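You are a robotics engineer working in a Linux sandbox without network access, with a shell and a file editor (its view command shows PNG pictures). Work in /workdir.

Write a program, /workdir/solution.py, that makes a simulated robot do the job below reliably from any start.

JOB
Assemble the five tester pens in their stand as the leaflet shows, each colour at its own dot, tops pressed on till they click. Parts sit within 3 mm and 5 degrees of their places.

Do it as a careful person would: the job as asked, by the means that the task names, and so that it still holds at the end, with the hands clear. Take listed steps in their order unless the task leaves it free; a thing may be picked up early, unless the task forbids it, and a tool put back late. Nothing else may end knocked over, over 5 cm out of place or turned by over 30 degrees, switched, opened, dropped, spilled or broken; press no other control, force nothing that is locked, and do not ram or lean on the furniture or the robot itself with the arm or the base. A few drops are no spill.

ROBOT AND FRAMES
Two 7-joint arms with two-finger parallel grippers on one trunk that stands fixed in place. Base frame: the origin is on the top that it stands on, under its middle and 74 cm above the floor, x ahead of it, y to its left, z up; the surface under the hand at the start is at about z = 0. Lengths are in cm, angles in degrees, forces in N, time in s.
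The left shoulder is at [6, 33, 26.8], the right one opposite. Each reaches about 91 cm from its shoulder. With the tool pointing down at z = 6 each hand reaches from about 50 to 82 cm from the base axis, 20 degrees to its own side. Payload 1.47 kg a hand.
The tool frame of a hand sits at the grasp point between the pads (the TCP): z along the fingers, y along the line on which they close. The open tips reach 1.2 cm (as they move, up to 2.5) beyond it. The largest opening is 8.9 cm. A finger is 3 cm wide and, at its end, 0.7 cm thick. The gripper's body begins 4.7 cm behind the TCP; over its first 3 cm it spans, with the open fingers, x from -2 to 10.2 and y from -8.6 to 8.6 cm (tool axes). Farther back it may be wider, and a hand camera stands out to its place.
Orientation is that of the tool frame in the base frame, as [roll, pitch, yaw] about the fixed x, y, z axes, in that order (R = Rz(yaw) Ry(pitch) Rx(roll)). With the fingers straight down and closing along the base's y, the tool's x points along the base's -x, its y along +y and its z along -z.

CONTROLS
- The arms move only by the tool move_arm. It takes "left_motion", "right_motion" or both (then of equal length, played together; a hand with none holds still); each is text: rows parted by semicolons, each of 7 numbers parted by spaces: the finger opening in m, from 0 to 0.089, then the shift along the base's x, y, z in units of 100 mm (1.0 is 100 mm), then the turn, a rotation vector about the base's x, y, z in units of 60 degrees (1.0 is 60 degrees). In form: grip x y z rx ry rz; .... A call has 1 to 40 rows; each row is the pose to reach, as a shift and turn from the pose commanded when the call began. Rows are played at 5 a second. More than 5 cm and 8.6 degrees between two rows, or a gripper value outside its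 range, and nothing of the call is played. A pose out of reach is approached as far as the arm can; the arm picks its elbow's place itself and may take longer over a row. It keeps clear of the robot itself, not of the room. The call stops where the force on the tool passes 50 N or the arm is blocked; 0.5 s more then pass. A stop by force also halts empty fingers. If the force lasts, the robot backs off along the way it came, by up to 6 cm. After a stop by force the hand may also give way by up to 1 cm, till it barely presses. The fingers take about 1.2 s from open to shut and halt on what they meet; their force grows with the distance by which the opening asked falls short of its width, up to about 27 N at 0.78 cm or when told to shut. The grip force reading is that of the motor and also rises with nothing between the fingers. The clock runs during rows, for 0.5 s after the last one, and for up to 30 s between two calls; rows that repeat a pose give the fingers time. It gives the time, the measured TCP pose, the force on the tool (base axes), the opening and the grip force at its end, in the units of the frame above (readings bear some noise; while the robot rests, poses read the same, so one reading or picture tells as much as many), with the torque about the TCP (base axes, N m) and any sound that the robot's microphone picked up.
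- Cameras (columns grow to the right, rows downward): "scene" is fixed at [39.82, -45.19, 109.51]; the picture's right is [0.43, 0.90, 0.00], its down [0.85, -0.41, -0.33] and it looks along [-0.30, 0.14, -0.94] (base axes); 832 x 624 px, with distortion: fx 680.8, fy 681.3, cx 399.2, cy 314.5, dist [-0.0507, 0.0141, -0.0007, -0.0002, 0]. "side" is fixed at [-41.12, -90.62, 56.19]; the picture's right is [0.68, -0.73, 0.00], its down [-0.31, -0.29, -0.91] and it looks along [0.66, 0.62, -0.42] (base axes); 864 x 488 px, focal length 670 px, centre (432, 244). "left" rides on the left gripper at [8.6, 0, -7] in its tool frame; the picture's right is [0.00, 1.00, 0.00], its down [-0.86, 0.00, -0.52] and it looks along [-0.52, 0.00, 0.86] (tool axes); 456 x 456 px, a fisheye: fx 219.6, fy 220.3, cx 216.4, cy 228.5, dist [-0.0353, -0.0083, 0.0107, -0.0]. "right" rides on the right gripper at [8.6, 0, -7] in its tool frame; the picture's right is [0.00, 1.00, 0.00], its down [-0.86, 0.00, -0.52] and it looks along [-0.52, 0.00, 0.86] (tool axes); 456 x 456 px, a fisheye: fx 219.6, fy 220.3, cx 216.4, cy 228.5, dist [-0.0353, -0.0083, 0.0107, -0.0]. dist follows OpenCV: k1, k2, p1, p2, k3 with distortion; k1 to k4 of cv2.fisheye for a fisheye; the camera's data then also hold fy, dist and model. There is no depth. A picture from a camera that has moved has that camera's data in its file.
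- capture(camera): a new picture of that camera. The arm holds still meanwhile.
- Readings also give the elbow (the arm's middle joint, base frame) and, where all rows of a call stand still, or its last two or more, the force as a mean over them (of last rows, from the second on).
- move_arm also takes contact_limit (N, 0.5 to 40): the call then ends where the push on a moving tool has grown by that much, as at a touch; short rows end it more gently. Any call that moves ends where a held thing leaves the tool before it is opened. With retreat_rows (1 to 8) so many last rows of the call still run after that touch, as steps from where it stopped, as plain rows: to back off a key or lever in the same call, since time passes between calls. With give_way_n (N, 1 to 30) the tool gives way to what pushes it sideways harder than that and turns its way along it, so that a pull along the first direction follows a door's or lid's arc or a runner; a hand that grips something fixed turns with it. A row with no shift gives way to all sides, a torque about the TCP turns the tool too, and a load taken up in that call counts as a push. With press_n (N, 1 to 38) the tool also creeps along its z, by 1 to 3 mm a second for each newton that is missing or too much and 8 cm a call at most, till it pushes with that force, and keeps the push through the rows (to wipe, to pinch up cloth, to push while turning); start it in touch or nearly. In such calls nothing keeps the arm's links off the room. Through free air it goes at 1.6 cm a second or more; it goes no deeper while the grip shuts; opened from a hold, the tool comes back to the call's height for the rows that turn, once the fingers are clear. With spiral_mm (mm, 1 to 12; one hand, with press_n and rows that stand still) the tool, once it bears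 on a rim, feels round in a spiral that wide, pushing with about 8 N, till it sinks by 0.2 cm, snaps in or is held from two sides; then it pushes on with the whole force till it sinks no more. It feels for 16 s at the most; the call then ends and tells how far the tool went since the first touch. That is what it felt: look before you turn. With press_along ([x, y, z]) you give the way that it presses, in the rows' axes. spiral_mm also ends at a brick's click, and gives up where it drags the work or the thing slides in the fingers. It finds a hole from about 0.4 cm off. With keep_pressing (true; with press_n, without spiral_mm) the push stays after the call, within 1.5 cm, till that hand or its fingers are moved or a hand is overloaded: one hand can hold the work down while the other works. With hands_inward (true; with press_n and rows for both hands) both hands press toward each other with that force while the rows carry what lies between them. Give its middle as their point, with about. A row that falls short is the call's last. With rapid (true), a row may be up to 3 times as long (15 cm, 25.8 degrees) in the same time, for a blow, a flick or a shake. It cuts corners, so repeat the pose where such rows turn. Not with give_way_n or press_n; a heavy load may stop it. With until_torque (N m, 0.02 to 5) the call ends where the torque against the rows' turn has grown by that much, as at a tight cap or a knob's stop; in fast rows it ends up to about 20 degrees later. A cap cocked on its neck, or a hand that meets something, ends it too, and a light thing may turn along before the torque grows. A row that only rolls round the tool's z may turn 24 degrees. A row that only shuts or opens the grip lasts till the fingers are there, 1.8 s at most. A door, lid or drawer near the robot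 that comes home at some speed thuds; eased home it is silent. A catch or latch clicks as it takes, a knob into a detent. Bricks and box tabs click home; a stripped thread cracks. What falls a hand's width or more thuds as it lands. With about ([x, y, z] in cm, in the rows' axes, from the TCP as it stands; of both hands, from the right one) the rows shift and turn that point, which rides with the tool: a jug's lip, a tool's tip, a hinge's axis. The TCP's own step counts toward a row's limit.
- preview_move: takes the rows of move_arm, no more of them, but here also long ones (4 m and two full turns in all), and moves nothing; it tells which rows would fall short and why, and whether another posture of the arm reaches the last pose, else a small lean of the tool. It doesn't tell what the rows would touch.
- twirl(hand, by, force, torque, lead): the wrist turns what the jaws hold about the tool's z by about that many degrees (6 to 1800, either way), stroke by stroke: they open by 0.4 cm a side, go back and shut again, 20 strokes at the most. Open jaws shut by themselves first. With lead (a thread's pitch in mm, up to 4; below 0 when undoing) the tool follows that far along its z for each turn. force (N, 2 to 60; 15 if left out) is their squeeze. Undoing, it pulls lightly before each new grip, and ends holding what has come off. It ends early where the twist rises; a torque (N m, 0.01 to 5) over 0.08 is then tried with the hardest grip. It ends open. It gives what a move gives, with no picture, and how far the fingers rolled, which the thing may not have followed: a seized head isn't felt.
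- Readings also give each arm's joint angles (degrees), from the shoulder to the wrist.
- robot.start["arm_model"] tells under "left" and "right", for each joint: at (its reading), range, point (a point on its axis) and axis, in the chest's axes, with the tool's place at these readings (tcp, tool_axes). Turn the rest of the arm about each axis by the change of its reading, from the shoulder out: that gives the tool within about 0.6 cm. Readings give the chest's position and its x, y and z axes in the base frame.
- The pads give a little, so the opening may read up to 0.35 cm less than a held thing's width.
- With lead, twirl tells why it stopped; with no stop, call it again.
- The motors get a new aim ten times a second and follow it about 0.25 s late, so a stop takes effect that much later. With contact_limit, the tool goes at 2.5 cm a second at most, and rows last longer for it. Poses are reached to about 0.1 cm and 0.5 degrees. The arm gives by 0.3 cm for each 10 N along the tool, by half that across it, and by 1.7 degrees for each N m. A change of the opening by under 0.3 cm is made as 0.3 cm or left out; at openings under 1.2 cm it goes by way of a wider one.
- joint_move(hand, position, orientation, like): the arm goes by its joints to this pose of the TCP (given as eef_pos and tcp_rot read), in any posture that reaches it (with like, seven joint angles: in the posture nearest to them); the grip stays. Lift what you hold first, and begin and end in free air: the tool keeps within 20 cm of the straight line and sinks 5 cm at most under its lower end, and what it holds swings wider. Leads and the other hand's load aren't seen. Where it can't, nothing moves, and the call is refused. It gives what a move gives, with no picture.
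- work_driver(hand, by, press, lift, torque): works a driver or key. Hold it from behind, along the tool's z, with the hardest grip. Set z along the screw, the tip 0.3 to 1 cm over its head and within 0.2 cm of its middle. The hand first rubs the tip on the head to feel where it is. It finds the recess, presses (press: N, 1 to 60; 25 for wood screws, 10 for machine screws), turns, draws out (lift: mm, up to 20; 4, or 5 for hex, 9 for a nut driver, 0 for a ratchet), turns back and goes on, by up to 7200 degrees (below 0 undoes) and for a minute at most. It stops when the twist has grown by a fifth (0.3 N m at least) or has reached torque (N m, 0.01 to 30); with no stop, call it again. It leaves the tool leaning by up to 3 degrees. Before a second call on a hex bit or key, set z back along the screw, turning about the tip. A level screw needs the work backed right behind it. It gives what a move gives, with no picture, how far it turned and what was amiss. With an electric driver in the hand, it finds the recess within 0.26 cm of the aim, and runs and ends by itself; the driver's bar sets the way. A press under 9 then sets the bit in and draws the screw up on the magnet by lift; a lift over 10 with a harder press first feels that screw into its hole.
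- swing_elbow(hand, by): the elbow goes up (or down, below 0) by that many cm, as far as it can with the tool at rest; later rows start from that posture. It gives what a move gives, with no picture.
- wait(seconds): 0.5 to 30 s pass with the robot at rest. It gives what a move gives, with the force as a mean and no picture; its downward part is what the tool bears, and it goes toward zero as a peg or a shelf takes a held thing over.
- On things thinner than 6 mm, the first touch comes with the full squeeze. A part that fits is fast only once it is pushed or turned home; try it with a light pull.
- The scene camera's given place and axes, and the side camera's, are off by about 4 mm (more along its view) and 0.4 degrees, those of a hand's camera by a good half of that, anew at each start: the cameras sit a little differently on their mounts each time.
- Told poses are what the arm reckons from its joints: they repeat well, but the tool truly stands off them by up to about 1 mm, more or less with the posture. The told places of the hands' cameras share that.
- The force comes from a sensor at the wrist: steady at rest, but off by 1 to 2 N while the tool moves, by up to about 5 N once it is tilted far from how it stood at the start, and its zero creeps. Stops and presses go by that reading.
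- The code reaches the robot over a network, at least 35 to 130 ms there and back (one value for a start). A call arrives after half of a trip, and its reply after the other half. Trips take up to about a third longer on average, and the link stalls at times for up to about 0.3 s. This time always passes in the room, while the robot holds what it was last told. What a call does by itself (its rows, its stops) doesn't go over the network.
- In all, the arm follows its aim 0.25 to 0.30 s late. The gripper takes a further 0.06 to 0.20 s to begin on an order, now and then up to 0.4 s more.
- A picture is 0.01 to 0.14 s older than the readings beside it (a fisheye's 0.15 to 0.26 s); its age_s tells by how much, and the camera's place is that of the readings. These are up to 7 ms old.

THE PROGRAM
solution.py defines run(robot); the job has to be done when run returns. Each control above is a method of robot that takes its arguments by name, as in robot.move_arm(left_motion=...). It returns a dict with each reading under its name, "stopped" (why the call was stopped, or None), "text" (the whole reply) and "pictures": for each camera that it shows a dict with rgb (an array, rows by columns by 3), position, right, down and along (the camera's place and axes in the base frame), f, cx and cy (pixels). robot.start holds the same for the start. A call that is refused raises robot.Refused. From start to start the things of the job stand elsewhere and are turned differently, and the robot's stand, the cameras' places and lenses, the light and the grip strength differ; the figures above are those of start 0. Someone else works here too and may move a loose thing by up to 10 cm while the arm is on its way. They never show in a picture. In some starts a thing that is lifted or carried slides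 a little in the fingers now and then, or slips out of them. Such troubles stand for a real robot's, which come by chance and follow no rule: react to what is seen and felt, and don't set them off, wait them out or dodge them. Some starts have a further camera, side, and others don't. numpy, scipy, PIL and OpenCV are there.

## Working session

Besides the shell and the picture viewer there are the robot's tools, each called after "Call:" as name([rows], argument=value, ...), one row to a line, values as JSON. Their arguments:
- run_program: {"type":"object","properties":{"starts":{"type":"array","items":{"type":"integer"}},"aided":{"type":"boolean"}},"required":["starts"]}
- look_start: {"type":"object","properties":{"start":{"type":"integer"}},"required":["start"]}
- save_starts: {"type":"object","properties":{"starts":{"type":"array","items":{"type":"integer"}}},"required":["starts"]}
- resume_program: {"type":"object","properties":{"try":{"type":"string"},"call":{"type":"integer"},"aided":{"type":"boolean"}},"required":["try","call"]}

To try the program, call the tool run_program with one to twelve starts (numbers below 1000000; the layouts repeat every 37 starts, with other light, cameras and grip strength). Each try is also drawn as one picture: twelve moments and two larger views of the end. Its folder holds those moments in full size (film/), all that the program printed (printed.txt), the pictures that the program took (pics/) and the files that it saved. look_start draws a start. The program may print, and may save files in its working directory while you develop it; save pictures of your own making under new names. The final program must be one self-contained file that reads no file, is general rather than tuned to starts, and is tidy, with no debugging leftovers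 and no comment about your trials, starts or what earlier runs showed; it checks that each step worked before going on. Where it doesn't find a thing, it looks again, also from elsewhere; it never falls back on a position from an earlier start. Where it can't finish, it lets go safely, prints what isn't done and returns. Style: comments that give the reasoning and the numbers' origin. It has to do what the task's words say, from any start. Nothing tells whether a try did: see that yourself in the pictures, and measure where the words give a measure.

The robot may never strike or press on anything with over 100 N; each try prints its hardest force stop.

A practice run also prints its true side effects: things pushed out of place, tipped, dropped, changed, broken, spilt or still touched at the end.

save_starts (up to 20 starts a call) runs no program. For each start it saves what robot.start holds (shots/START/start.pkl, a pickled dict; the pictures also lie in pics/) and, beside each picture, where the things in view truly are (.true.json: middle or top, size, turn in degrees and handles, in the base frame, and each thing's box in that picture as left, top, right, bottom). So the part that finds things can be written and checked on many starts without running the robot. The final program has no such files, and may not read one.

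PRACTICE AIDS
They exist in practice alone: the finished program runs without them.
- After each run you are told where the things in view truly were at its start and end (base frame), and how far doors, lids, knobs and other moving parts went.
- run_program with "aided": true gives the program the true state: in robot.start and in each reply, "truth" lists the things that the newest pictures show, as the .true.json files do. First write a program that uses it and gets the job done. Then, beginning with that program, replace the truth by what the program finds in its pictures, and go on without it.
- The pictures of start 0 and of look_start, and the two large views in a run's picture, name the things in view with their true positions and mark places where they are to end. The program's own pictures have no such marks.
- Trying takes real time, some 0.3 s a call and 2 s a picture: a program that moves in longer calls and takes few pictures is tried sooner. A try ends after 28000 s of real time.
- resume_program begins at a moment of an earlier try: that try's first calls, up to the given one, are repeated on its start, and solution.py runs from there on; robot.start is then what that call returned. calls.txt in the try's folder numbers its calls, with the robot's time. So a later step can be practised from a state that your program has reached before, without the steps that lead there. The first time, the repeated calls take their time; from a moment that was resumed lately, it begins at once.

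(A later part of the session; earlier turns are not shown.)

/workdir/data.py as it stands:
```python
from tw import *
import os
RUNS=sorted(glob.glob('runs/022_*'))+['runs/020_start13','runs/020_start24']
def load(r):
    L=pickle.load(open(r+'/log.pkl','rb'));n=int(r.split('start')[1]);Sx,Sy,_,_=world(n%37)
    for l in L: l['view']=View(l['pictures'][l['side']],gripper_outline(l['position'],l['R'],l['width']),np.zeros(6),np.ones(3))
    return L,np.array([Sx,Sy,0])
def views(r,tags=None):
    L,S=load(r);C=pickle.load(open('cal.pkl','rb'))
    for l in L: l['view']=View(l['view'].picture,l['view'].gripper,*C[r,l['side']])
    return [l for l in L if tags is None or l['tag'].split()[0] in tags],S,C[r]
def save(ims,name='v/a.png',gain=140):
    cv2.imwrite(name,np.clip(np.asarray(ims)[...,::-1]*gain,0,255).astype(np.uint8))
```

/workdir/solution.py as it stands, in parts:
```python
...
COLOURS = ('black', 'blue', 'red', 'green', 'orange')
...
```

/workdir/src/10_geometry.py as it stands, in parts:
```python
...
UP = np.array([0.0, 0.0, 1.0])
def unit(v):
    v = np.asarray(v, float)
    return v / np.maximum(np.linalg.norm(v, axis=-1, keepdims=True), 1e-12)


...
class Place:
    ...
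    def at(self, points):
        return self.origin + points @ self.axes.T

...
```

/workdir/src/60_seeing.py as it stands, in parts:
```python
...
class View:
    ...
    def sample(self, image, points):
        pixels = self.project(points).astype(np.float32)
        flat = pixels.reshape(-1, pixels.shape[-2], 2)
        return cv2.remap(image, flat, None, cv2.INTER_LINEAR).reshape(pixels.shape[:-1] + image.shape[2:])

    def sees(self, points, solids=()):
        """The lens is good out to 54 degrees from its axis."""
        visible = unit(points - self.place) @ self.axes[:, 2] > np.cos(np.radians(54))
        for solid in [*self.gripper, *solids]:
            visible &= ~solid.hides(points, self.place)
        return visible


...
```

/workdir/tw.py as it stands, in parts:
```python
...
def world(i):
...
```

View /workdir/v/a.png

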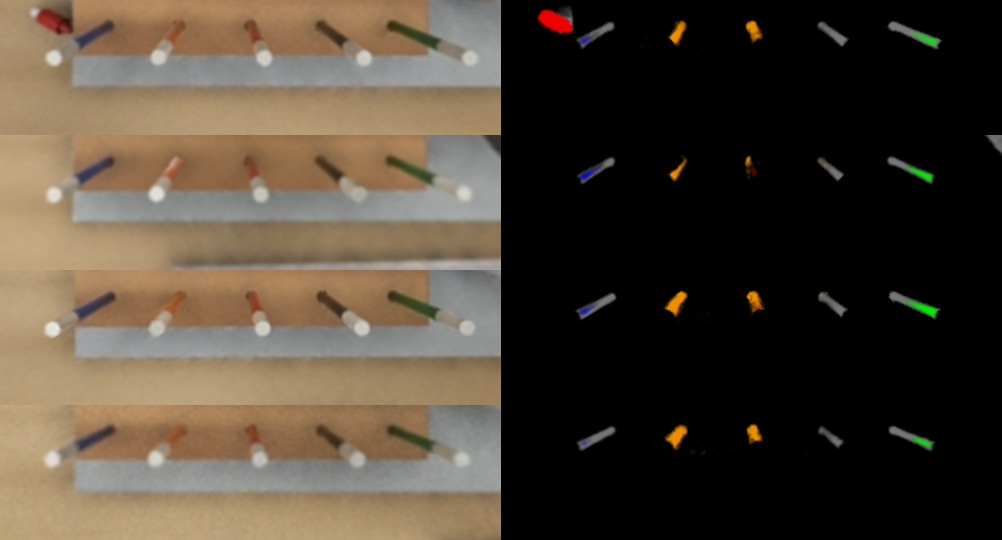

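```bash
cd /workdir && cat > t11.py <<'E'
from data import *
st={}
for r in RUNS[:12]:
    L,S,kit=views(r,['bay','tops']);Sx,Sy,fix,parts=world(int(r.split('start')[1])%37)
    for l in L:
        v=l['view'];around=cv2.medianBlur(np.clip(v.rgb*100,1,255).astype(np.uint8),15)/np.float32(100);a=1-v.rgb/around
        for c in COLOURS:
            p=parts['refill',c];P=p.at(np.linspace(4.5,7.5,12))
            if not v.sees(P).all() or np.linalg.norm(P[0]-v.place)>30 or unit(v.place-P[0])[2]>.97: continue
            side=unit(np.cross(UP,P[0]-v.place));x=v.sample(a,P[:,None]+np.linspace(-.3,.3,9)[:,None]*side);x=x[np.arange(12),x.max(2).argmax(1)]
            st.setdefault(c,[]).append(np.median(x,0))
for c,a in st.items():
    a=np.array(a);m=a.max(1);u=a/m[:,None];print(c,len(a),'max',np.percentile(m,[0,10,50,90]),'dir',np.median(u,0),'r-g',np.percentile(u[:,0]-u[:,1],[0,10,50,90,100]),'b-g',np.percentile(u[:,2]-u[:,1],[0,10,50,90,100]))
E
python3 t11.py
```

```text
black 44 max [0.49 0.55 0.64 0.84] dir [0.86 0.9  1.  ] r-g [-0.1  -0.07 -0.05 -0.02  0.02] b-g [-0.03  0.03  0.1   0.15  0.2 ]
blue 48 max [0.32 0.38 0.63 0.79] dir [1.   0.86 0.26] r-g [0.02 0.08 0.14 0.33 0.41] b-g [-1.35 -1.07 -0.6  -0.3  -0.2 ]
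red 41 max [0.63 0.7  0.75 0.85] dir [0.39 0.9  1.  ] r-g [-0.67 -0.64 -0.5  -0.41 -0.38] b-g [-0.02  0.04  0.1   0.14  0.16]
orange 52 max [0.2  0.38 0.71 0.83] dir [0.12 0.54 1.  ] r-g [-0.61 -0.52 -0.39 -0.33 -0.3 ] b-g [0.3  0.37 0.46 0.6  0.9 ]
green 29 max [0.41 0.47 0.62 0.71] dir [1.   0.62 0.97] r-g [0.19 0.26 0.36 0.52 0.74] b-g [-0.31  0.23  0.33  0.43  0.47]
```

```bash
cd /workdir && grep -h -i -E "touch|contact|snap|stopp" runs/01[2-9]*/printed.txt | sed 's/.*\] *{/{/' | cut -c1-260 | sort | uniq -c | sort -rn | head -12; python3 - <<'E'
import pickle
L=pickle.load(open('/workdir/runs/022_start37/log.pkl','rb'));print(L[0]['text'][:600],L[0]['stopped'],L[0]['taken'])
E
```

```text
      9 {'contact_limit': 2.5} 
      5 {'contact_limit': 6} ["stopped in row 3 (left hand): the force on the tool changed by as much as was asked; the commanded pose now lies on the row's line, as far along as th"]
      5 {'contact_limit': 10} ["stopped in row 4 (left hand): the force on the tool changed by as much as was asked; the commanded pose now lies on the row's line, as far along as th"]
      4 {'contact_limit': 8} ["stopped in row 3 (left hand): the force on the tool changed by as much as was asked; the commanded pose now lies on the row's line, as far along as th"]
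      3 {'contact_limit': 4} ["stopped in row 11 (left hand): the force on the tool changed by as much as was asked; the commanded pose now lies on the row's line, as far along as t"]
      3 {'contact_limit': 2.5} ["stopped in row 11 (right hand): the force on the tool changed by as much as was asked; the commanded pose now lies on the row's line, as far along as "]
      2 {'contact_limit': 6} 
      2 {'contact_limit': 4} ["stopped in row 12 (left hand): the force on the tool changed by as much as was asked; the commanded pose now lies on the row's line, as far along as t"]
      2 {'contact_limit': 4} 
      2 {'contact_limit': 3} ["stopped in row 2 (left hand): the force on the tool changed by as much as was asked; the commanded pose now lies on the row's line, as far along as th"]
      2 {'contact_limit': 2.5} ["stopped in row 10 (right hand): the force on the tool changed by as much as was asked; the commanded pose now lies on the row's line, as far along as "]
      1 {'press_n': 14} ['heard: snap']
taken None 
```

Call:
run_program(starts=[38], aided=true)

```text
start 38: the program ran to its end; ended at 571 s after 372 calls; force stops 0; side effects: none; picture: runs/023_start38/film.png
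truly, at the start (base frame, cm): black pen barrel middle [31.9, 17.4, 2.7], turned -90.0 degrees; bare black refill middle [35.5, -26.4, 6.6], turned -90.0 degrees; blue pen barrel middle [31.9, 30.0, 2.7], turned -90.0 degrees; bare blue refill middle [35.5, -38.8, 6.6], turned -90.0 degrees; red pen barrel middle [31.9, 21.6, 2.7], turned -90.0 degrees; bare red refill middle [35.5, -30.4, 6.6], turned -90.0 degrees; green pen barrel middle [31.9, 13.2, 2.7], turned -90.0 degrees; bare green refill middle [35.5, -22.2, 6.6], turned -90.0 degrees; orange pen barrel middle [31.9, 25.8, 2.7], turned -90.0 degrees; bare orange refill middle [35.5, -34.7, 6.6], turned -90.0 degrees; black pen top middle [27.6, -30.5, 3.5], turned -90.0 degrees; blue pen top middle [31.9, -32.9, 1.5], turned 69.0 degrees; red pen top middle [24.6, -39.7, 1.5], turned -24.0 degrees; green pen top middle [27.6, -22.1, 3.5], turned -90.0 degrees; orange pen top middle [27.6, -26.3, 3.5], turned -90.0 degrees; tester pen leaflet middle [57.9, 4.9, 13.3], turned -85.0 degrees
truly, at the end (base frame, cm): black pen barrel middle [31.6, 4.0, 7.4], turned -113.0 degrees; bare black refill middle [31.6, 3.9, 6.9], turned -104.0 degrees; blue pen barrel middle [31.6, -0.3, 7.4], turned -76.0 degrees; bare blue refill middle [31.6, -0.3, 6.9], turned -18.0 degrees; red pen barrel middle [31.6, -4.5, 7.4], turned -112.0 degrees; bare red refill middle [31.6, -4.5, 6.9], turned -35.0 degrees; green pen barrel middle [31.7, -8.6, 7.4], turned -115.0 degrees; bare green refill middle [31.7, -8.7, 6.9], turned -68.0 degrees; orange pen barrel middle [31.6, -12.9, 7.4], turned -129.0 degrees; bare orange refill middle [31.6, -12.9, 6.9], turned -69.0 degrees; black pen top middle [31.6, 4.0, 14.3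], turned -120.0 degrees; blue pen top middle [31.9, -32.9, 1.5], turned 69.0 degrees; red pen top middle [24.6, -39.7, 1.5], turned -24.0 degrees; green pen top middle [31.7, -8.6, 14.3], turned -99.0 degrees; orange pen top middle [31.6, -12.9, 14.3], turned -105.0 degrees; pen tester stand middle [30.8, -4.5, 3.4], turned -90.0 degrees
#56 survey 15 [] [30.76 -4.48  5.94] [31.8  -4.52  0.94]
#61 take barrel black l (30, 7.3, -1) cost 0.2 op 2.2 [ 0.12 -0.12 -0.06] tilt 90 cpu 17
  #70 joint_move REFUSED it found no way there; nothing moved
  feel 1.72* False
  #82 after [('bar', [31.7, 4.0, 7.4], 3)]
#94 take barrel blue l (30, 7.3, -1) cost 0.2 op 2.2 [ 0.11 -0.07 -0.06] tilt 90 cpu 20
  feel 1.76* False
  #111 after [('bar', [31.6, -0.3, 7.4], 0)]
Trying again: the left arm did not arrive
#121 take barrel green l (30, 7.3, -1) cost 0.2 op 2.2 [ 0.13 -0.08 -0.06] tilt 90 cpu 21
  feel 1.86 False
  #137 after [('bar', [31.6, -8.7, 7.4], 0)]
#143 take barrel orange l (30, 7.3, -1) cost 0.2 op 2.2 [ 0.15 -0.08 -0.06] tilt 90 cpu 22
  feel 1.76 False
  #159 after [('bar', [31.6, -12.9, 7.4], 0)]
#165 take barrel red l (30, 7.3, -1) cost 0.6 op 2.2 [ 0.1  -0.05 -0.06] tilt 90 cpu 24
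  feel 1.77* False
  #185 after [('bar', [31.6, -4.5, 7.4], 0)]
#192 take refill black l (70, 9.5, 1) cost 0.7 op 1.6 [0.03 0.02 0.01] tilt 1 cpu 27
  feel 8.67 False
  #208 after [('ref', [31.6, 4.0, 6.9], 0)]
#215 take refill blue r (90, 9.1, 1) cost 0.0 op 1.6 [-0.02  0.09  0.01] tilt 1 cpu 29
  feel 8.61 False
  #232 after [('ref', [31.6, -0.3, 6.9], 0)]
#237 take refill red r (90, 9.1, 1) cost 0.0 op 1.6 [-0.07  0.08  0.01] tilt 1 cpu 31
  #245 HELD off red refill [-0.14  0.23  0.12] tilt 1
  feel 8.61 False
  #252 after [('ref', [31.6, -4.6, 6.9], 0)]
#257 take refill green r (90, 9.1, 1) cost 0.0 op 1.6 [0.05 0.09 0.01] tilt 1 cpu 32
  feel 8.63 False
  #271 after [('ref', [31.6, -8.7, 6.9], 0)]
#276 take refill orange r (90, 9.1, -1) cost 0.0 op 1.6 [0.   0.02 0.01] tilt 1 cpu 33
  feel 8.68 False
  #292 after [('ref', [31.6, -12.9, 6.9], 0)]
#307 take top black r (75, 1.9, 1) cost 1.4 op 2.3 [-0.1   0.04 -0.04] tilt 0 cpu 36
  #321 move r [32.67, 3.65, 16.39] F [-0.3, -1.6, 14.5] w 1.29 ['heard: snap']
  feel 0.67* True
  #326 after [('top', [31.6, 4.0, 14.3], 0)]
#332 take top green r (90, 1.4, 1) cost 0.2 op 2.3 [-0.1   0.03 -0.04] tilt 0 cpu 38
  #344 move r [31.86, -8.45, 16.37] F [-0.4, -0.4, 15.1] w 1.25 ['heard: snap']
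  feel 0.74* True
  #349 after [('top', [31.7, -8.6, 14.3], 0)]
#354 take top orange r (75, 1.9, 1) cost 1.4 op 2.3 [-0.04  0.05 -0.04] tilt 0 cpu 40
  #367 move r [32.77, -12.96, 16.25] F [-0.4, -1.0, 15.0] w 1.29 ['heard: snap']
  feel 0.68* True
  #372 after [('top', [31.6, -12.9, 14.3], 0)]
END 372 calls; missing [('top', 'blue'), ('top', 'red')] cpu 42
```

```bash
cd /workdir; ls; wc -l src/*.py dbg.py; cat build.sh
```

```text
aid.py
build.sh
cal.pkl
data.py
dbg.py
exp.py
exp_collect.py
fix.pkl
job0.py
k0.py
kin0.py
lib0.py
off.py
pics
runs
saved.py
shots
solution.py
src
start0
t1.py
t10.py
t11.py
t2.py
t3.py
t4.py
t5.py
t6.py
t7.py
t8.py
t9.py
truth.py
tw.py
v
   10 src/00_head.py
  102 src/10_geometry.py
  128 src/20_body.py
  189 src/30_motion.py
   43 src/40_parts.py
   91 src/45_kit.py
  120 src/50_holds.py
  372 src/60_seeing.py
  141 src/70_bench.py
  255 src/80_job.py
   57 dbg.py
 1508 total
#!/bin/bash
# usage: build.sh [extra files...]
cd /workdir
python3 - "$@" <<'P'
import glob,sys
parts=[open(f).read().strip('\n') for f in sorted(glob.glob('src/*.py'))+sys.argv[1:]]
open('solution.py','w').write('\n\n\n'.join(parts)+'\n')
P
```

```bash
cd /workdir; cat src/00_head.py src/10_geometry.py src/20_body.py src/30_motion.py
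```

```text
import collections
import functools
import itertools

import cv2
import numpy as np
from scipy import ndimage
from scipy.optimize import least_squares
from scipy.sparse.csgraph import dijkstra
from scipy.spatial.transform import Rotation
# ---------------------------------------------------------------- geometry

UP = np.array([0.0, 0.0, 1.0])


def unit(v):
    v = np.asarray(v, float)
    return v / np.maximum(np.linalg.norm(v, axis=-1, keepdims=True), 1e-12)


def turn(axis, degrees):
    return Rotation.from_rotvec(unit(axis) * np.radians(degrees)).as_matrix()


def heading(degrees):
    return np.array([np.cos(np.radians(degrees)), np.sin(np.radians(degrees)), 0.0])


def bearing(v):
    return np.degrees(np.arctan2(v[1], v[0]))


def tool_axes(z, x):
    """The tool's orientation with the fingers along z and the camera's side toward x."""
    z = unit(z)
    x = unit(np.asarray(x, float) - z * np.dot(x, z))
    return np.column_stack([x, np.cross(z, x), z])


def angle_between(Ra, Rb):
    return np.degrees(Rotation.from_matrix(Ra @ Rb.T).magnitude())


class Box:
    def __init__(self, centre, axes, size):
        self.centre, self.axes, self.half = np.asarray(centre, float), axes, np.asarray(size, float) / 2
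        self.bound = np.linalg.norm(self.half)

    def distance(self, points):
        d = np.abs((points - self.centre) @ self.axes) - self.half
        outside = np.maximum(d, 0)
        return np.sqrt(np.einsum('...i,...i', outside, outside)) + np.minimum(d.max(-1), 0)

    def hides(self, points, eye):
        """Whether the box lies between the eye and each point."""
        start, ray = (eye - self.centre) @ self.axes, (points - eye) @ self.axes + 1e-9
        a, b = (-self.half - start) / ray, (self.half - start) / ray
        enters, leaves = np.minimum(a, b).max(-1), np.maximum(a, b).min(-1)
        return (enters < leaves) & (enters < 1) & (leaves > 0)


class Rod:
    """A cylinder with flat ends from a to b."""

    def __init__(self, a, b, radius):
        a, b = np.asarray(a, float), np.asarray(b, float)
        self.centre, self.axis, self.radius = (a + b) / 2, unit(b - a), radius
        self.half = np.linalg.norm(b - a) / 2
        self.bound = self.half + radius

    def distance(self, points):
        d = points - self.centre
        s = d @ self.axis
        across = np.sqrt(np.maximum(np.einsum('...i,...i', d, d) - s * s, 0)) - self.radius
        along = np.abs(s) - self.half
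        return np.hypot(np.maximum(across, 0), np.maximum(along, 0)) + np.minimum(np.maximum(across, along), 0)

    def hides(self, points, eye):
        axes = tool_axes(self.axis, eye - self.centre)
        return Box(self.centre, axes, 2 * np.array([self.radius, self.radius, self.half])).hides(points, eye)


class Place:
    """A level frame."""

    def __init__(self, origin, yaw):
        self.origin, self.yaw, self.axes = np.asarray(origin, float), yaw, turn(UP, yaw)

    def at(self, points):
        return self.origin + points @ self.axes.T

    def box(self, centre, size):
        return Box(self.at(centre), self.axes, size)

    def moved(self, change):
        return Place(self.origin + change[:3], self.yaw + change[3])

    def grid(self, half_x, half_y, pitch):
        x, y = (np.arange(-round(half / pitch), round(half / pitch) + 1) * pitch for half in (half_x, half_y))
        return self.at(np.stack(np.broadcast_arrays(x[:, None], y, 0), -1))


def ramp(x, low, high):
    return np.clip((x - low) / (high - low), 0, 1)


def clearance(solids, points, radii):
    """The least gap between the solids and each set of balls (sets x balls x 3)."""
    gap = np.full(points.shape[:-1], 99.0)
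    for solid in solids:
        gap = np.minimum(gap, solid.distance(points))
    return (gap - radii).min(-1)
# ---------------------------------------------------------------- the robot's body

# Balls that cover the right arm, fitted to its outline in the cameras; the left arm is its mirror image.
# Each row: link, place from the shoulder with all joints at zero, radius.
ARM_BALLS = np.array([
    (0, 0, 0, -24, 5.5), (0, 0, 0, -18, 4.8), (0, 0, 0, -12, 5.0),
    (1, 0, 0, -6, 5.2), (1, 0, -2.5, 0, 5.5), (1, 0, 3, 0, 5.5),
    (2, 0, 7.5, 0, 5.2), (2, 0, 7.5, 6, 4.8), (2, 0, 3.5, 12, 5.2), (2, 0, -2, 12, 5.2), (2, 0, 0, 17, 5.0),
    (3, 0, 0, 22, 5.0), (3, 5.25, 2.5, 29.3, 5.0), (3, 5.25, -2.5, 29.3, 5.0),
    (4, 5.25, -7, 29.3, 4.6), (4, 2, -7.5, 34, 4.2), (4, -2.5, -7, 38, 4.5), (4, -2.5, 0, 38, 4.8),
    (4, -2.5, 0, 44, 4.6),
    (5, -2.5, 0, 49, 4.6), (5, -2.5, -4, 54, 3.6), (5, -2.5, -7, 58.5, 3.2), (5, -2.5, -6.5, 63.55, 4.2),
    (6, -2.5, -1, 63.55, 4.4), (6, -2.5, 4, 63.55, 4.4), (6, -10.1, 0, 61, 4.5), (6, -10.1, 0, 67, 4.3),
    (7, -10.1, 0, 72, 4.2)])
# The gripper's housing, its connector box, and the camera on its bracket (tool frame: x, y, z, radius).
PALM_BALLS = np.array([
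    (0, 0, -6.7, 2.3), (0, 3.2, -6.7, 2.3), (0, -3.2, -6.7, 2.3), (0, 2.3, -10, 3.4), (0, -2.3, -10, 3.4),
    (0, 0, -13.5, 4.3), (-4.2, 1, -10, 2.3), (-4.2, -1, -10, 2.3), (6, 0, -11.3, 1.3), (9.3, 0, -8.2, 2.6)])
# One finger: x, distance outward from its pad, z from its tip, radius. It is 0.7 cm thick at the tip and
# 1.35 cm from 1.2 cm back. Bare points let the corners come within a millimetre of the work.
FINGER_POINTS = np.array(
    [(x, out, z, 0) for x in np.linspace(-1.5, 1.5, 7) for z, thick in ((0, 0.7), (-0.6, 0.85)) for out in (0, thick)]
    + [(x, out, z, 0) for x in np.linspace(-1.5, 1.5, 5) for out in (0, 1.35) for z in (-1.2, -2.1, -3.0, -3.9)])
KNUCKLE_BALLS = np.array([(0.5, 0.9, -5.0, 1.05), (-0.5, 0.9, -5.0, 1.05), (0, 2.6, -5.6, 1.2), (0, 3.9, -6.8, 1.4)])
FINGER_BALLS = np.array([(x, 0.55, z, 0.95) for x in (-0.8, 0.8) for z in (-0.7, -2.1, -3.5)])
# The camera mast between the arms, with the bracket at its foot and the head on top.
MAST = [Box([1, 0, 6.5], np.eye(3), [19, 11, 13]), Rod([0, 0, 10], [-20, 0, 75], 2.5),
        Box([-14, 0, 78], np.eye(3), [16, 24, 14])]
CAMERA_PLACE = np.array([8.6, 0.0, -7.0])


def finger_reach(opening):
    """How far the tips stand beyond the TCP: they swing on 5.5 cm links, from 2.5 cm to 1.2 cm when open."""
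    return np.sqrt(5.5 ** 2 - (opening / 2 - 0.9) ** 2) - 3.0


def both_fingers(shape, opening):
    """The points of both fingers in the tool frame, for one opening or for each of several."""
    one = shape + np.stack(np.broadcast_arrays(0, opening / 2, finger_reach(opening), 0), -1)[..., None, :]
    return np.concatenate([one, one * [1, -1, 1, 1]], -2)


def hand_balls(opening):
    return np.vstack([PALM_BALLS, both_fingers(np.vstack([KNUCKLE_BALLS, FINGER_BALLS]), opening)])


def placed(points, positions, orientations):
    """Points of the tool frame in the base frame, for each of several tool poses."""
    return points[..., :3] @ np.swapaxes(orientations, -1, -2) + positions[..., None, :]


class Arm:
    """Kinematics of one arm, for many postures at once (rows of seven joint angles)."""

    def __init__(self, model, chest):
        R, t, points, axes = np.eye(3), np.zeros(3), [], []
        for axis, point, at in zip(model['axis'], model['point'], model['at']):
            points.append(R @ point + t)
            axes.append(R @ unit(axis))
            back = turn(axis, -at)
            R, t = R @ back, t + R @ (point - back @ point)
        self.points, self.axes = np.array(points) + chest, np.array(axes)
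        self.tcp = R @ model['tcp'] + t + chest
        self.tool = Rotation.from_matrix(R @ np.transpose(model['tool_axes'])).as_matrix()
        self.low, self.high = np.transpose(model['range'])
        self.cross = np.array([np.cross(np.eye(3), axis) for axis in self.axes])
        self.mirror = np.sign(self.axes[0, 2])
        self.link = ARM_BALLS[:, 0].astype(int)
        self.balls = self.points[0] + ARM_BALLS[:, 1:4] * [1, self.mirror, 1]

    def frames(self, q):
        q = np.radians(np.atleast_2d(q))[..., None, None]
        steps = np.eye(3) + np.sin(q) * self.cross + (1 - np.cos(q)) * (self.cross @ self.cross)
        R, t = np.empty((len(q), 8, 3, 3)), np.zeros((len(q), 8, 3))
        R[:, 0] = np.eye(3)
        for i, point in enumerate(self.points):
            R[:, i + 1] = R[:, i] @ steps[:, i]
            t[:, i + 1] = t[:, i] + R[:, i] @ point - R[:, i + 1] @ point
        return R, t

    def pose(self, q):
        R, t = self.frames(q)
        return R[:, 7] @ self.tcp + t[:, 7], R[:, 7] @ self.tool

    def jacobian(self, q):
        """Also the pose. A radian of turn is weighed as 20 cm, the length of the hand."""
        R, t = self.frames(q)
        position = R[:, 7] @ self.tcp + t[:, 7]
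        axes = np.einsum('nkij,kj->nki', R[:, :7], self.axes)
        points = np.einsum('nkij,kj->nki', R[:, :7], self.points) + t[:, :7]
        J = np.concatenate([np.cross(axes, position[:, None] - points), 20 * axes], 2)
        return J, position, R[:, 7] @ self.tool

    def solve(self, positions, orientations, q, steps=30):
        """Damped least squares from the postures q. Gives the postures and which of them reach their pose."""
        q = np.array(np.atleast_2d(q), float)
        for _ in range(steps):
            J, position, R = self.jacobian(q)
            twist = Rotation.from_matrix(orientations @ np.swapaxes(R, 1, 2)).as_rotvec()
            error = np.hstack([positions - position, 20 * twist])
            if np.abs(error).max() < 0.01:
                break
            step = np.degrees(J @ np.linalg.solve(np.swapaxes(J, 1, 2) @ J + np.eye(6), error[..., None]))[..., 0]
            step *= np.minimum(1, 25 / np.maximum(np.abs(step).max(1), 1e-9))[:, None]
            q = np.clip(q + step, self.low, self.high)
        return q, np.linalg.norm(error, axis=1) < 0.06

    def slack(self, q):
        """Degrees left to the nearest joint limit."""
        return np.minimum(q - self.low, self.high - q).min(-1)

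    def agility(self, q):
        """The least speed of the tool per joint speed (cm a radian); it goes to zero at a singular posture."""
        J = self.jacobian(q)[0]
        return np.sqrt(np.maximum(np.linalg.eigvalsh(np.swapaxes(J, 1, 2) @ J)[:, 0], 0))

    def body(self, q, on_tool):
        """Centres and radii of the arm's balls, followed by those that ride on the tool."""
        R, t = self.frames(q)
        arm = np.einsum('nkij,kj->nki', R[:, self.link], self.balls) + t[:, self.link]
        tool = placed(on_tool, R[:, 7] @ self.tcp + t[:, 7], R[:, 7] @ self.tool)
        return np.concatenate([arm, tool], 1), np.concatenate([ARM_BALLS[:, 4], on_tool[:, 3]])

    def own_gap(self, centres, radii):
        """The least gap between links of this arm that can fold against each other."""
        link = np.concatenate([self.link, np.full(len(radii) - len(self.link), 8)])
        i, j = np.nonzero((link[:, None] <= 2) & (link >= 5) | (link[:, None] <= 4) & (link == 8))
        return (np.linalg.norm(centres[:, i] - centres[:, j], axis=-1) - radii[i] - radii[j]).min(-1)
# ---------------------------------------------------------------- moving

class Trouble(Exception):
    """A step did not work out; the caller may look again and retry."""


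class Balls:
    def __init__(self, centres, radii):
        self.centres, self.radii = centres, radii

    def distance(self, points):
        squared = (np.einsum('...i,...i', points, points)[..., None] - 2 * points @ self.centres.T
                   + np.einsum('ki,ki->k', self.centres, self.centres))
        return (np.sqrt(np.maximum(squared, 0)) - self.radii).min(-1)


class Hand:
    """One arm with its gripper and camera. `readings` is shared by both hands; `held` is the part in the fingers,
    in the tool frame."""

    # Resting posture: drawn back over its own foot with the hand 65 cm up, above the other arm's work.
    REST = np.array([15.0, -45.0, 0.0, 105.0, 0.0, 40.0, 0.0])

    def __init__(self, robot, side, readings):
        self.robot, self.side, self.readings = robot, side, readings
        self.arm = Arm(robot.start['arm_model'][side], np.array(robot.start['chest position']))
        self.opening = min(readings[side + '_width'], 8.9)
        self.held, self.other = None, None
        self.mount, self.white = np.zeros(6), np.ones(3)
        self.random = np.random.default_rng(0)

    position = property(lambda self: np.array(self.readings[self.side + '_eef_pos']))
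    R = property(lambda self: Rotation.from_euler('xyz', self.readings[self.side + '_tcp_rot'], True).as_matrix())
    q = property(lambda self: np.array(self.readings[self.side + '_joint angles']))
    width = property(lambda self: self.readings[self.side + '_width'])
    parked = property(lambda self: np.abs(self.q - self.REST).max() < 12)
    load = property(lambda self: self.held.in_room(self.position, self.R))

    def shape(self):
        """Balls that cover the gripper and what it carries."""
        return np.vstack([hand_balls(max(self.opening, self.width))] + ([self.held.balls()] if self.held else []))

    def as_solid(self, q):
        centres, radii = self.arm.body(q, hand_balls(self.opening))
        return Balls(centres[0], radii)

    def gaps(self, q, on_tool, solids, other_q=None):
        """The least gap to the things around, the mast, the other arm and itself, for each posture."""
        centres, radii = self.arm.body(q, on_tool)
        other = self.other.as_solid(self.other.q if other_q is None else other_q)
        free = np.count_nonzero(self.arm.link <= 1)
        around = clearance(solids + MAST + [other], centres[:, free:], radii[free:])
        return np.minimum(around, self.arm.own_gap(centres, radii))

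    def shift(self, shift, twist=np.zeros(3), step=2.5, rest=1, **options):
        """Goes straight by `shift` in rows of `step` cm (6 degrees at most) and stands for `rest` rows."""
        count = int(np.clip(np.ceil(max(np.linalg.norm(shift) / step, np.linalg.norm(twist) / 6)), 1, 40 - rest))
        shares = np.minimum(np.arange(1, count + rest + 1) / count, 1)
        rows = '; '.join(' '.join('%.5f' % v for v in [self.opening / 100, *(shift * s / 10), *(twist * s / 60)])
                         for s in shares)
        reply = self.robot.move_arm(**{self.side + '_motion': rows}, **options)
        self.readings.update(reply)
        return reply

    def reach(self, position, R, **options):
        """A straight move through free air, which has to arrive."""
        twist = Rotation.from_matrix(R @ self.R.T).as_rotvec(degrees=True)
        reply = self.shift(position - self.position, twist * (np.linalg.norm(twist) > 0.3), **options)
        if reply['stopped'] or np.linalg.norm(self.position - position) > 0.5 or angle_between(self.R, R) > 2.5:
            raise Trouble('the %s hand was stopped short' % self.side)

    def aim(self, point, target):
        """Brings a point of the tool frame to the target. Joint friction leaves each move about 0.05 cm off,
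        so smaller errors are not worth a further move."""
        for _ in range(3):
            error = target - self.position - self.R @ point
            if np.linalg.norm(error[:2]) < 0.06 and abs(error[2]) < 0.15:
                break
            self.shift(error * (1 if np.linalg.norm(error) > 0.2 else 0.8), step=1.5)

    def set_opening(self, opening):
        if abs(opening - self.opening) > 0.05:
            self.opening = opening
            self.shift(np.zeros(3), rest=3)

    def look(self):
        """A picture is up to 0.26 s old, so the arm first has to stand still."""
        self.robot.wait(seconds=0.5)
        picture = self.robot.capture(camera=self.side)['pictures'][self.side]
        return View(picture, gripper_outline(self.position, self.R, self.width), self.mount, self.white)

    def route(self, goal, solids):
        """Postures from here to the goal whose straight joint moves keep clear: a lazily checked road map."""
        start, shape = self.q, self.shape()
        need = min(2.5, self.gaps(np.array([start, goal]), shape, solids).min() - 0.3)
        weight = np.array([1.5, 1.5, 1, 1.2, 0.6, 0.6, 0.4])

        def fit(q):
            tcp = self.arm.pose(q)[0]
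            return (self.gaps(q, shape, solids) > need) & (self.arm.slack(q) > -0.5) & (tcp[:, 0] > -15)

        def passable(a, b):
            count = int(np.abs((b - a) * weight).sum() / 3) + 2
            return fit(a + np.linspace(0, 1, count + 2)[1:-1, None] * (b - a)).all()

        if passable(start, goal):
            return [goal]
        for spread, count in ((12, 60), (35, 150), (70, 300)):
            share = np.clip(self.random.uniform(-0.3, 1.3, (3 * count, 1)), 0, 1)
            noise = self.random.normal(0, spread, (3 * count, 7)) * self.random.uniform(0.2, 1, (3 * count, 1))
            nodes = np.clip(start + share * (goal - start) + noise, self.arm.low + 5, self.arm.high - 5)
            nodes = np.vstack([start, goal, nodes[self.gaps(nodes, shape, solids) > need + 1][:count]])
            # Each stop costs as much as 25 degrees, so few long legs are preferred.
            cost = np.linalg.norm((nodes[:, None] - nodes) * weight, axis=-1)
            cost = cost * (1 + cost / 400) + 25
            cost[0, 1] = cost[1, 0] = np.inf
            passed = set()
            for _ in range(3 * count):
                before = dijkstra(cost, indices=0, return_predecessors=True)[1]
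                if before[1] < 0:
                    break
                path = [1]
                while path[-1] != 0:
                    path.append(before[path[-1]])
                for a, b in zip(path, path[1:]):
                    if (a, b) not in passed and not passable(nodes[a], nodes[b]):
                        cost[a, b] = cost[b, a] = np.inf
                        break
                    passed.add((a, b))
                else:
                    return list(nodes[path[-2::-1]])
        raise Trouble('no free way for the %s arm' % self.side)

    def travel(self, goal, solids):
        """Moves by the joints along a planned route, in legs so short that the arm takes them straight."""
        for node in self.route(goal, solids):
            start = self.q
            count = int(np.ceil(np.abs((node - start) * [1, 1, 1, 1, 0.8, 0.8, 0.5]).max() / 45))
            for share in np.arange(1, count + 1) / max(count, 1):
                self.joint_step(start + share * (node - start))

    def joint_step(self, q, halvings=2):
        position, R = (v[0] for v in self.arm.pose(q))
        try:
            reply = self.robot.joint_move(hand=self.side, position=position.tolist(), like=q.tolist(),
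                                          orientation=Rotation.from_matrix(R).as_euler('xyz', True).tolist())
        except self.robot.Refused:
            if not halvings:
                raise Trouble('the %s arm refused a joint move' % self.side)
            self.joint_step((self.q + q) / 2, halvings - 1)
            self.joint_step(q, halvings - 1)
            return
        self.readings.update(reply)
        if reply['stopped'] or np.abs(self.q - q).max() > 20:
            raise Trouble('the %s arm did not arrive' % self.side)

    def postures(self, stations, R, on_tool, solids, seeds):
        """Postures for several tool poses, each to be taken through its stations (poses x stations x 3).

        Gives for each pose and seed the posture at the first station and a cost (inf where it won't do).
        Room to the joint limits matters: near one the controller throws the elbow about to get further.
        """
        arm, count = self.arm, len(R)
        stations, R = np.repeat(stations, seeds, 0), np.repeat(R, seeds, 0)
        wrist = stations[:, -1] - 25 * R[:, :, 2] - arm.points[0]
        toward = arm.mirror * np.degrees(np.arctan2(wrist[:, 1], wrist[:, 0]))
        q = self.random.normal([0, -10, 0, 125, 0, 60, 0], [30, 20, 0, 15, 60, 35, 110], (len(R), 7))
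        q[:, 2] = -q[:, 0]
        q[:, 0] += toward
        q[::seeds] = self.q
        q, cost = np.clip(q, arm.low + 10, arm.high - 10), np.zeros(len(R))
        live = np.arange(len(R))
        for k in range(stations.shape[1] - 1, -1, -1):
            last = k == stations.shape[1] - 1
            found, reached = arm.solve(stations[live, k], R[live], q[live], 30 if last else 8)
            good = reached & (arm.slack(found) > 4) & (last | (np.abs(found - q[live]).max(1) < 35))
            live, found = live[good], found[good]
            if not len(live):
                break
            gap, agility = self.gaps(found, on_tool, solids, self.REST), arm.agility(found)
            strain = (np.maximum(0, 1 - arm.slack(found) / 25) ** 2 * 3 + np.maximum(0, 1 - gap / 5) ** 2 * 3
                      + np.maximum(0, 1 - agility / 8) ** 2 * 3 + np.maximum(0, np.abs(found[:, 1]) - 60) / 60)
            q[live], cost[live] = found, np.maximum(cost[live], strain)
            live = live[(gap > 0.8) & (agility > 2)]
            if not len(live):
                break
        result = np.full(len(R), np.inf)
        result[live] = cost[live]
        return q.reshape(count, seeds, 7), result.reshape(count, seeds)
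```

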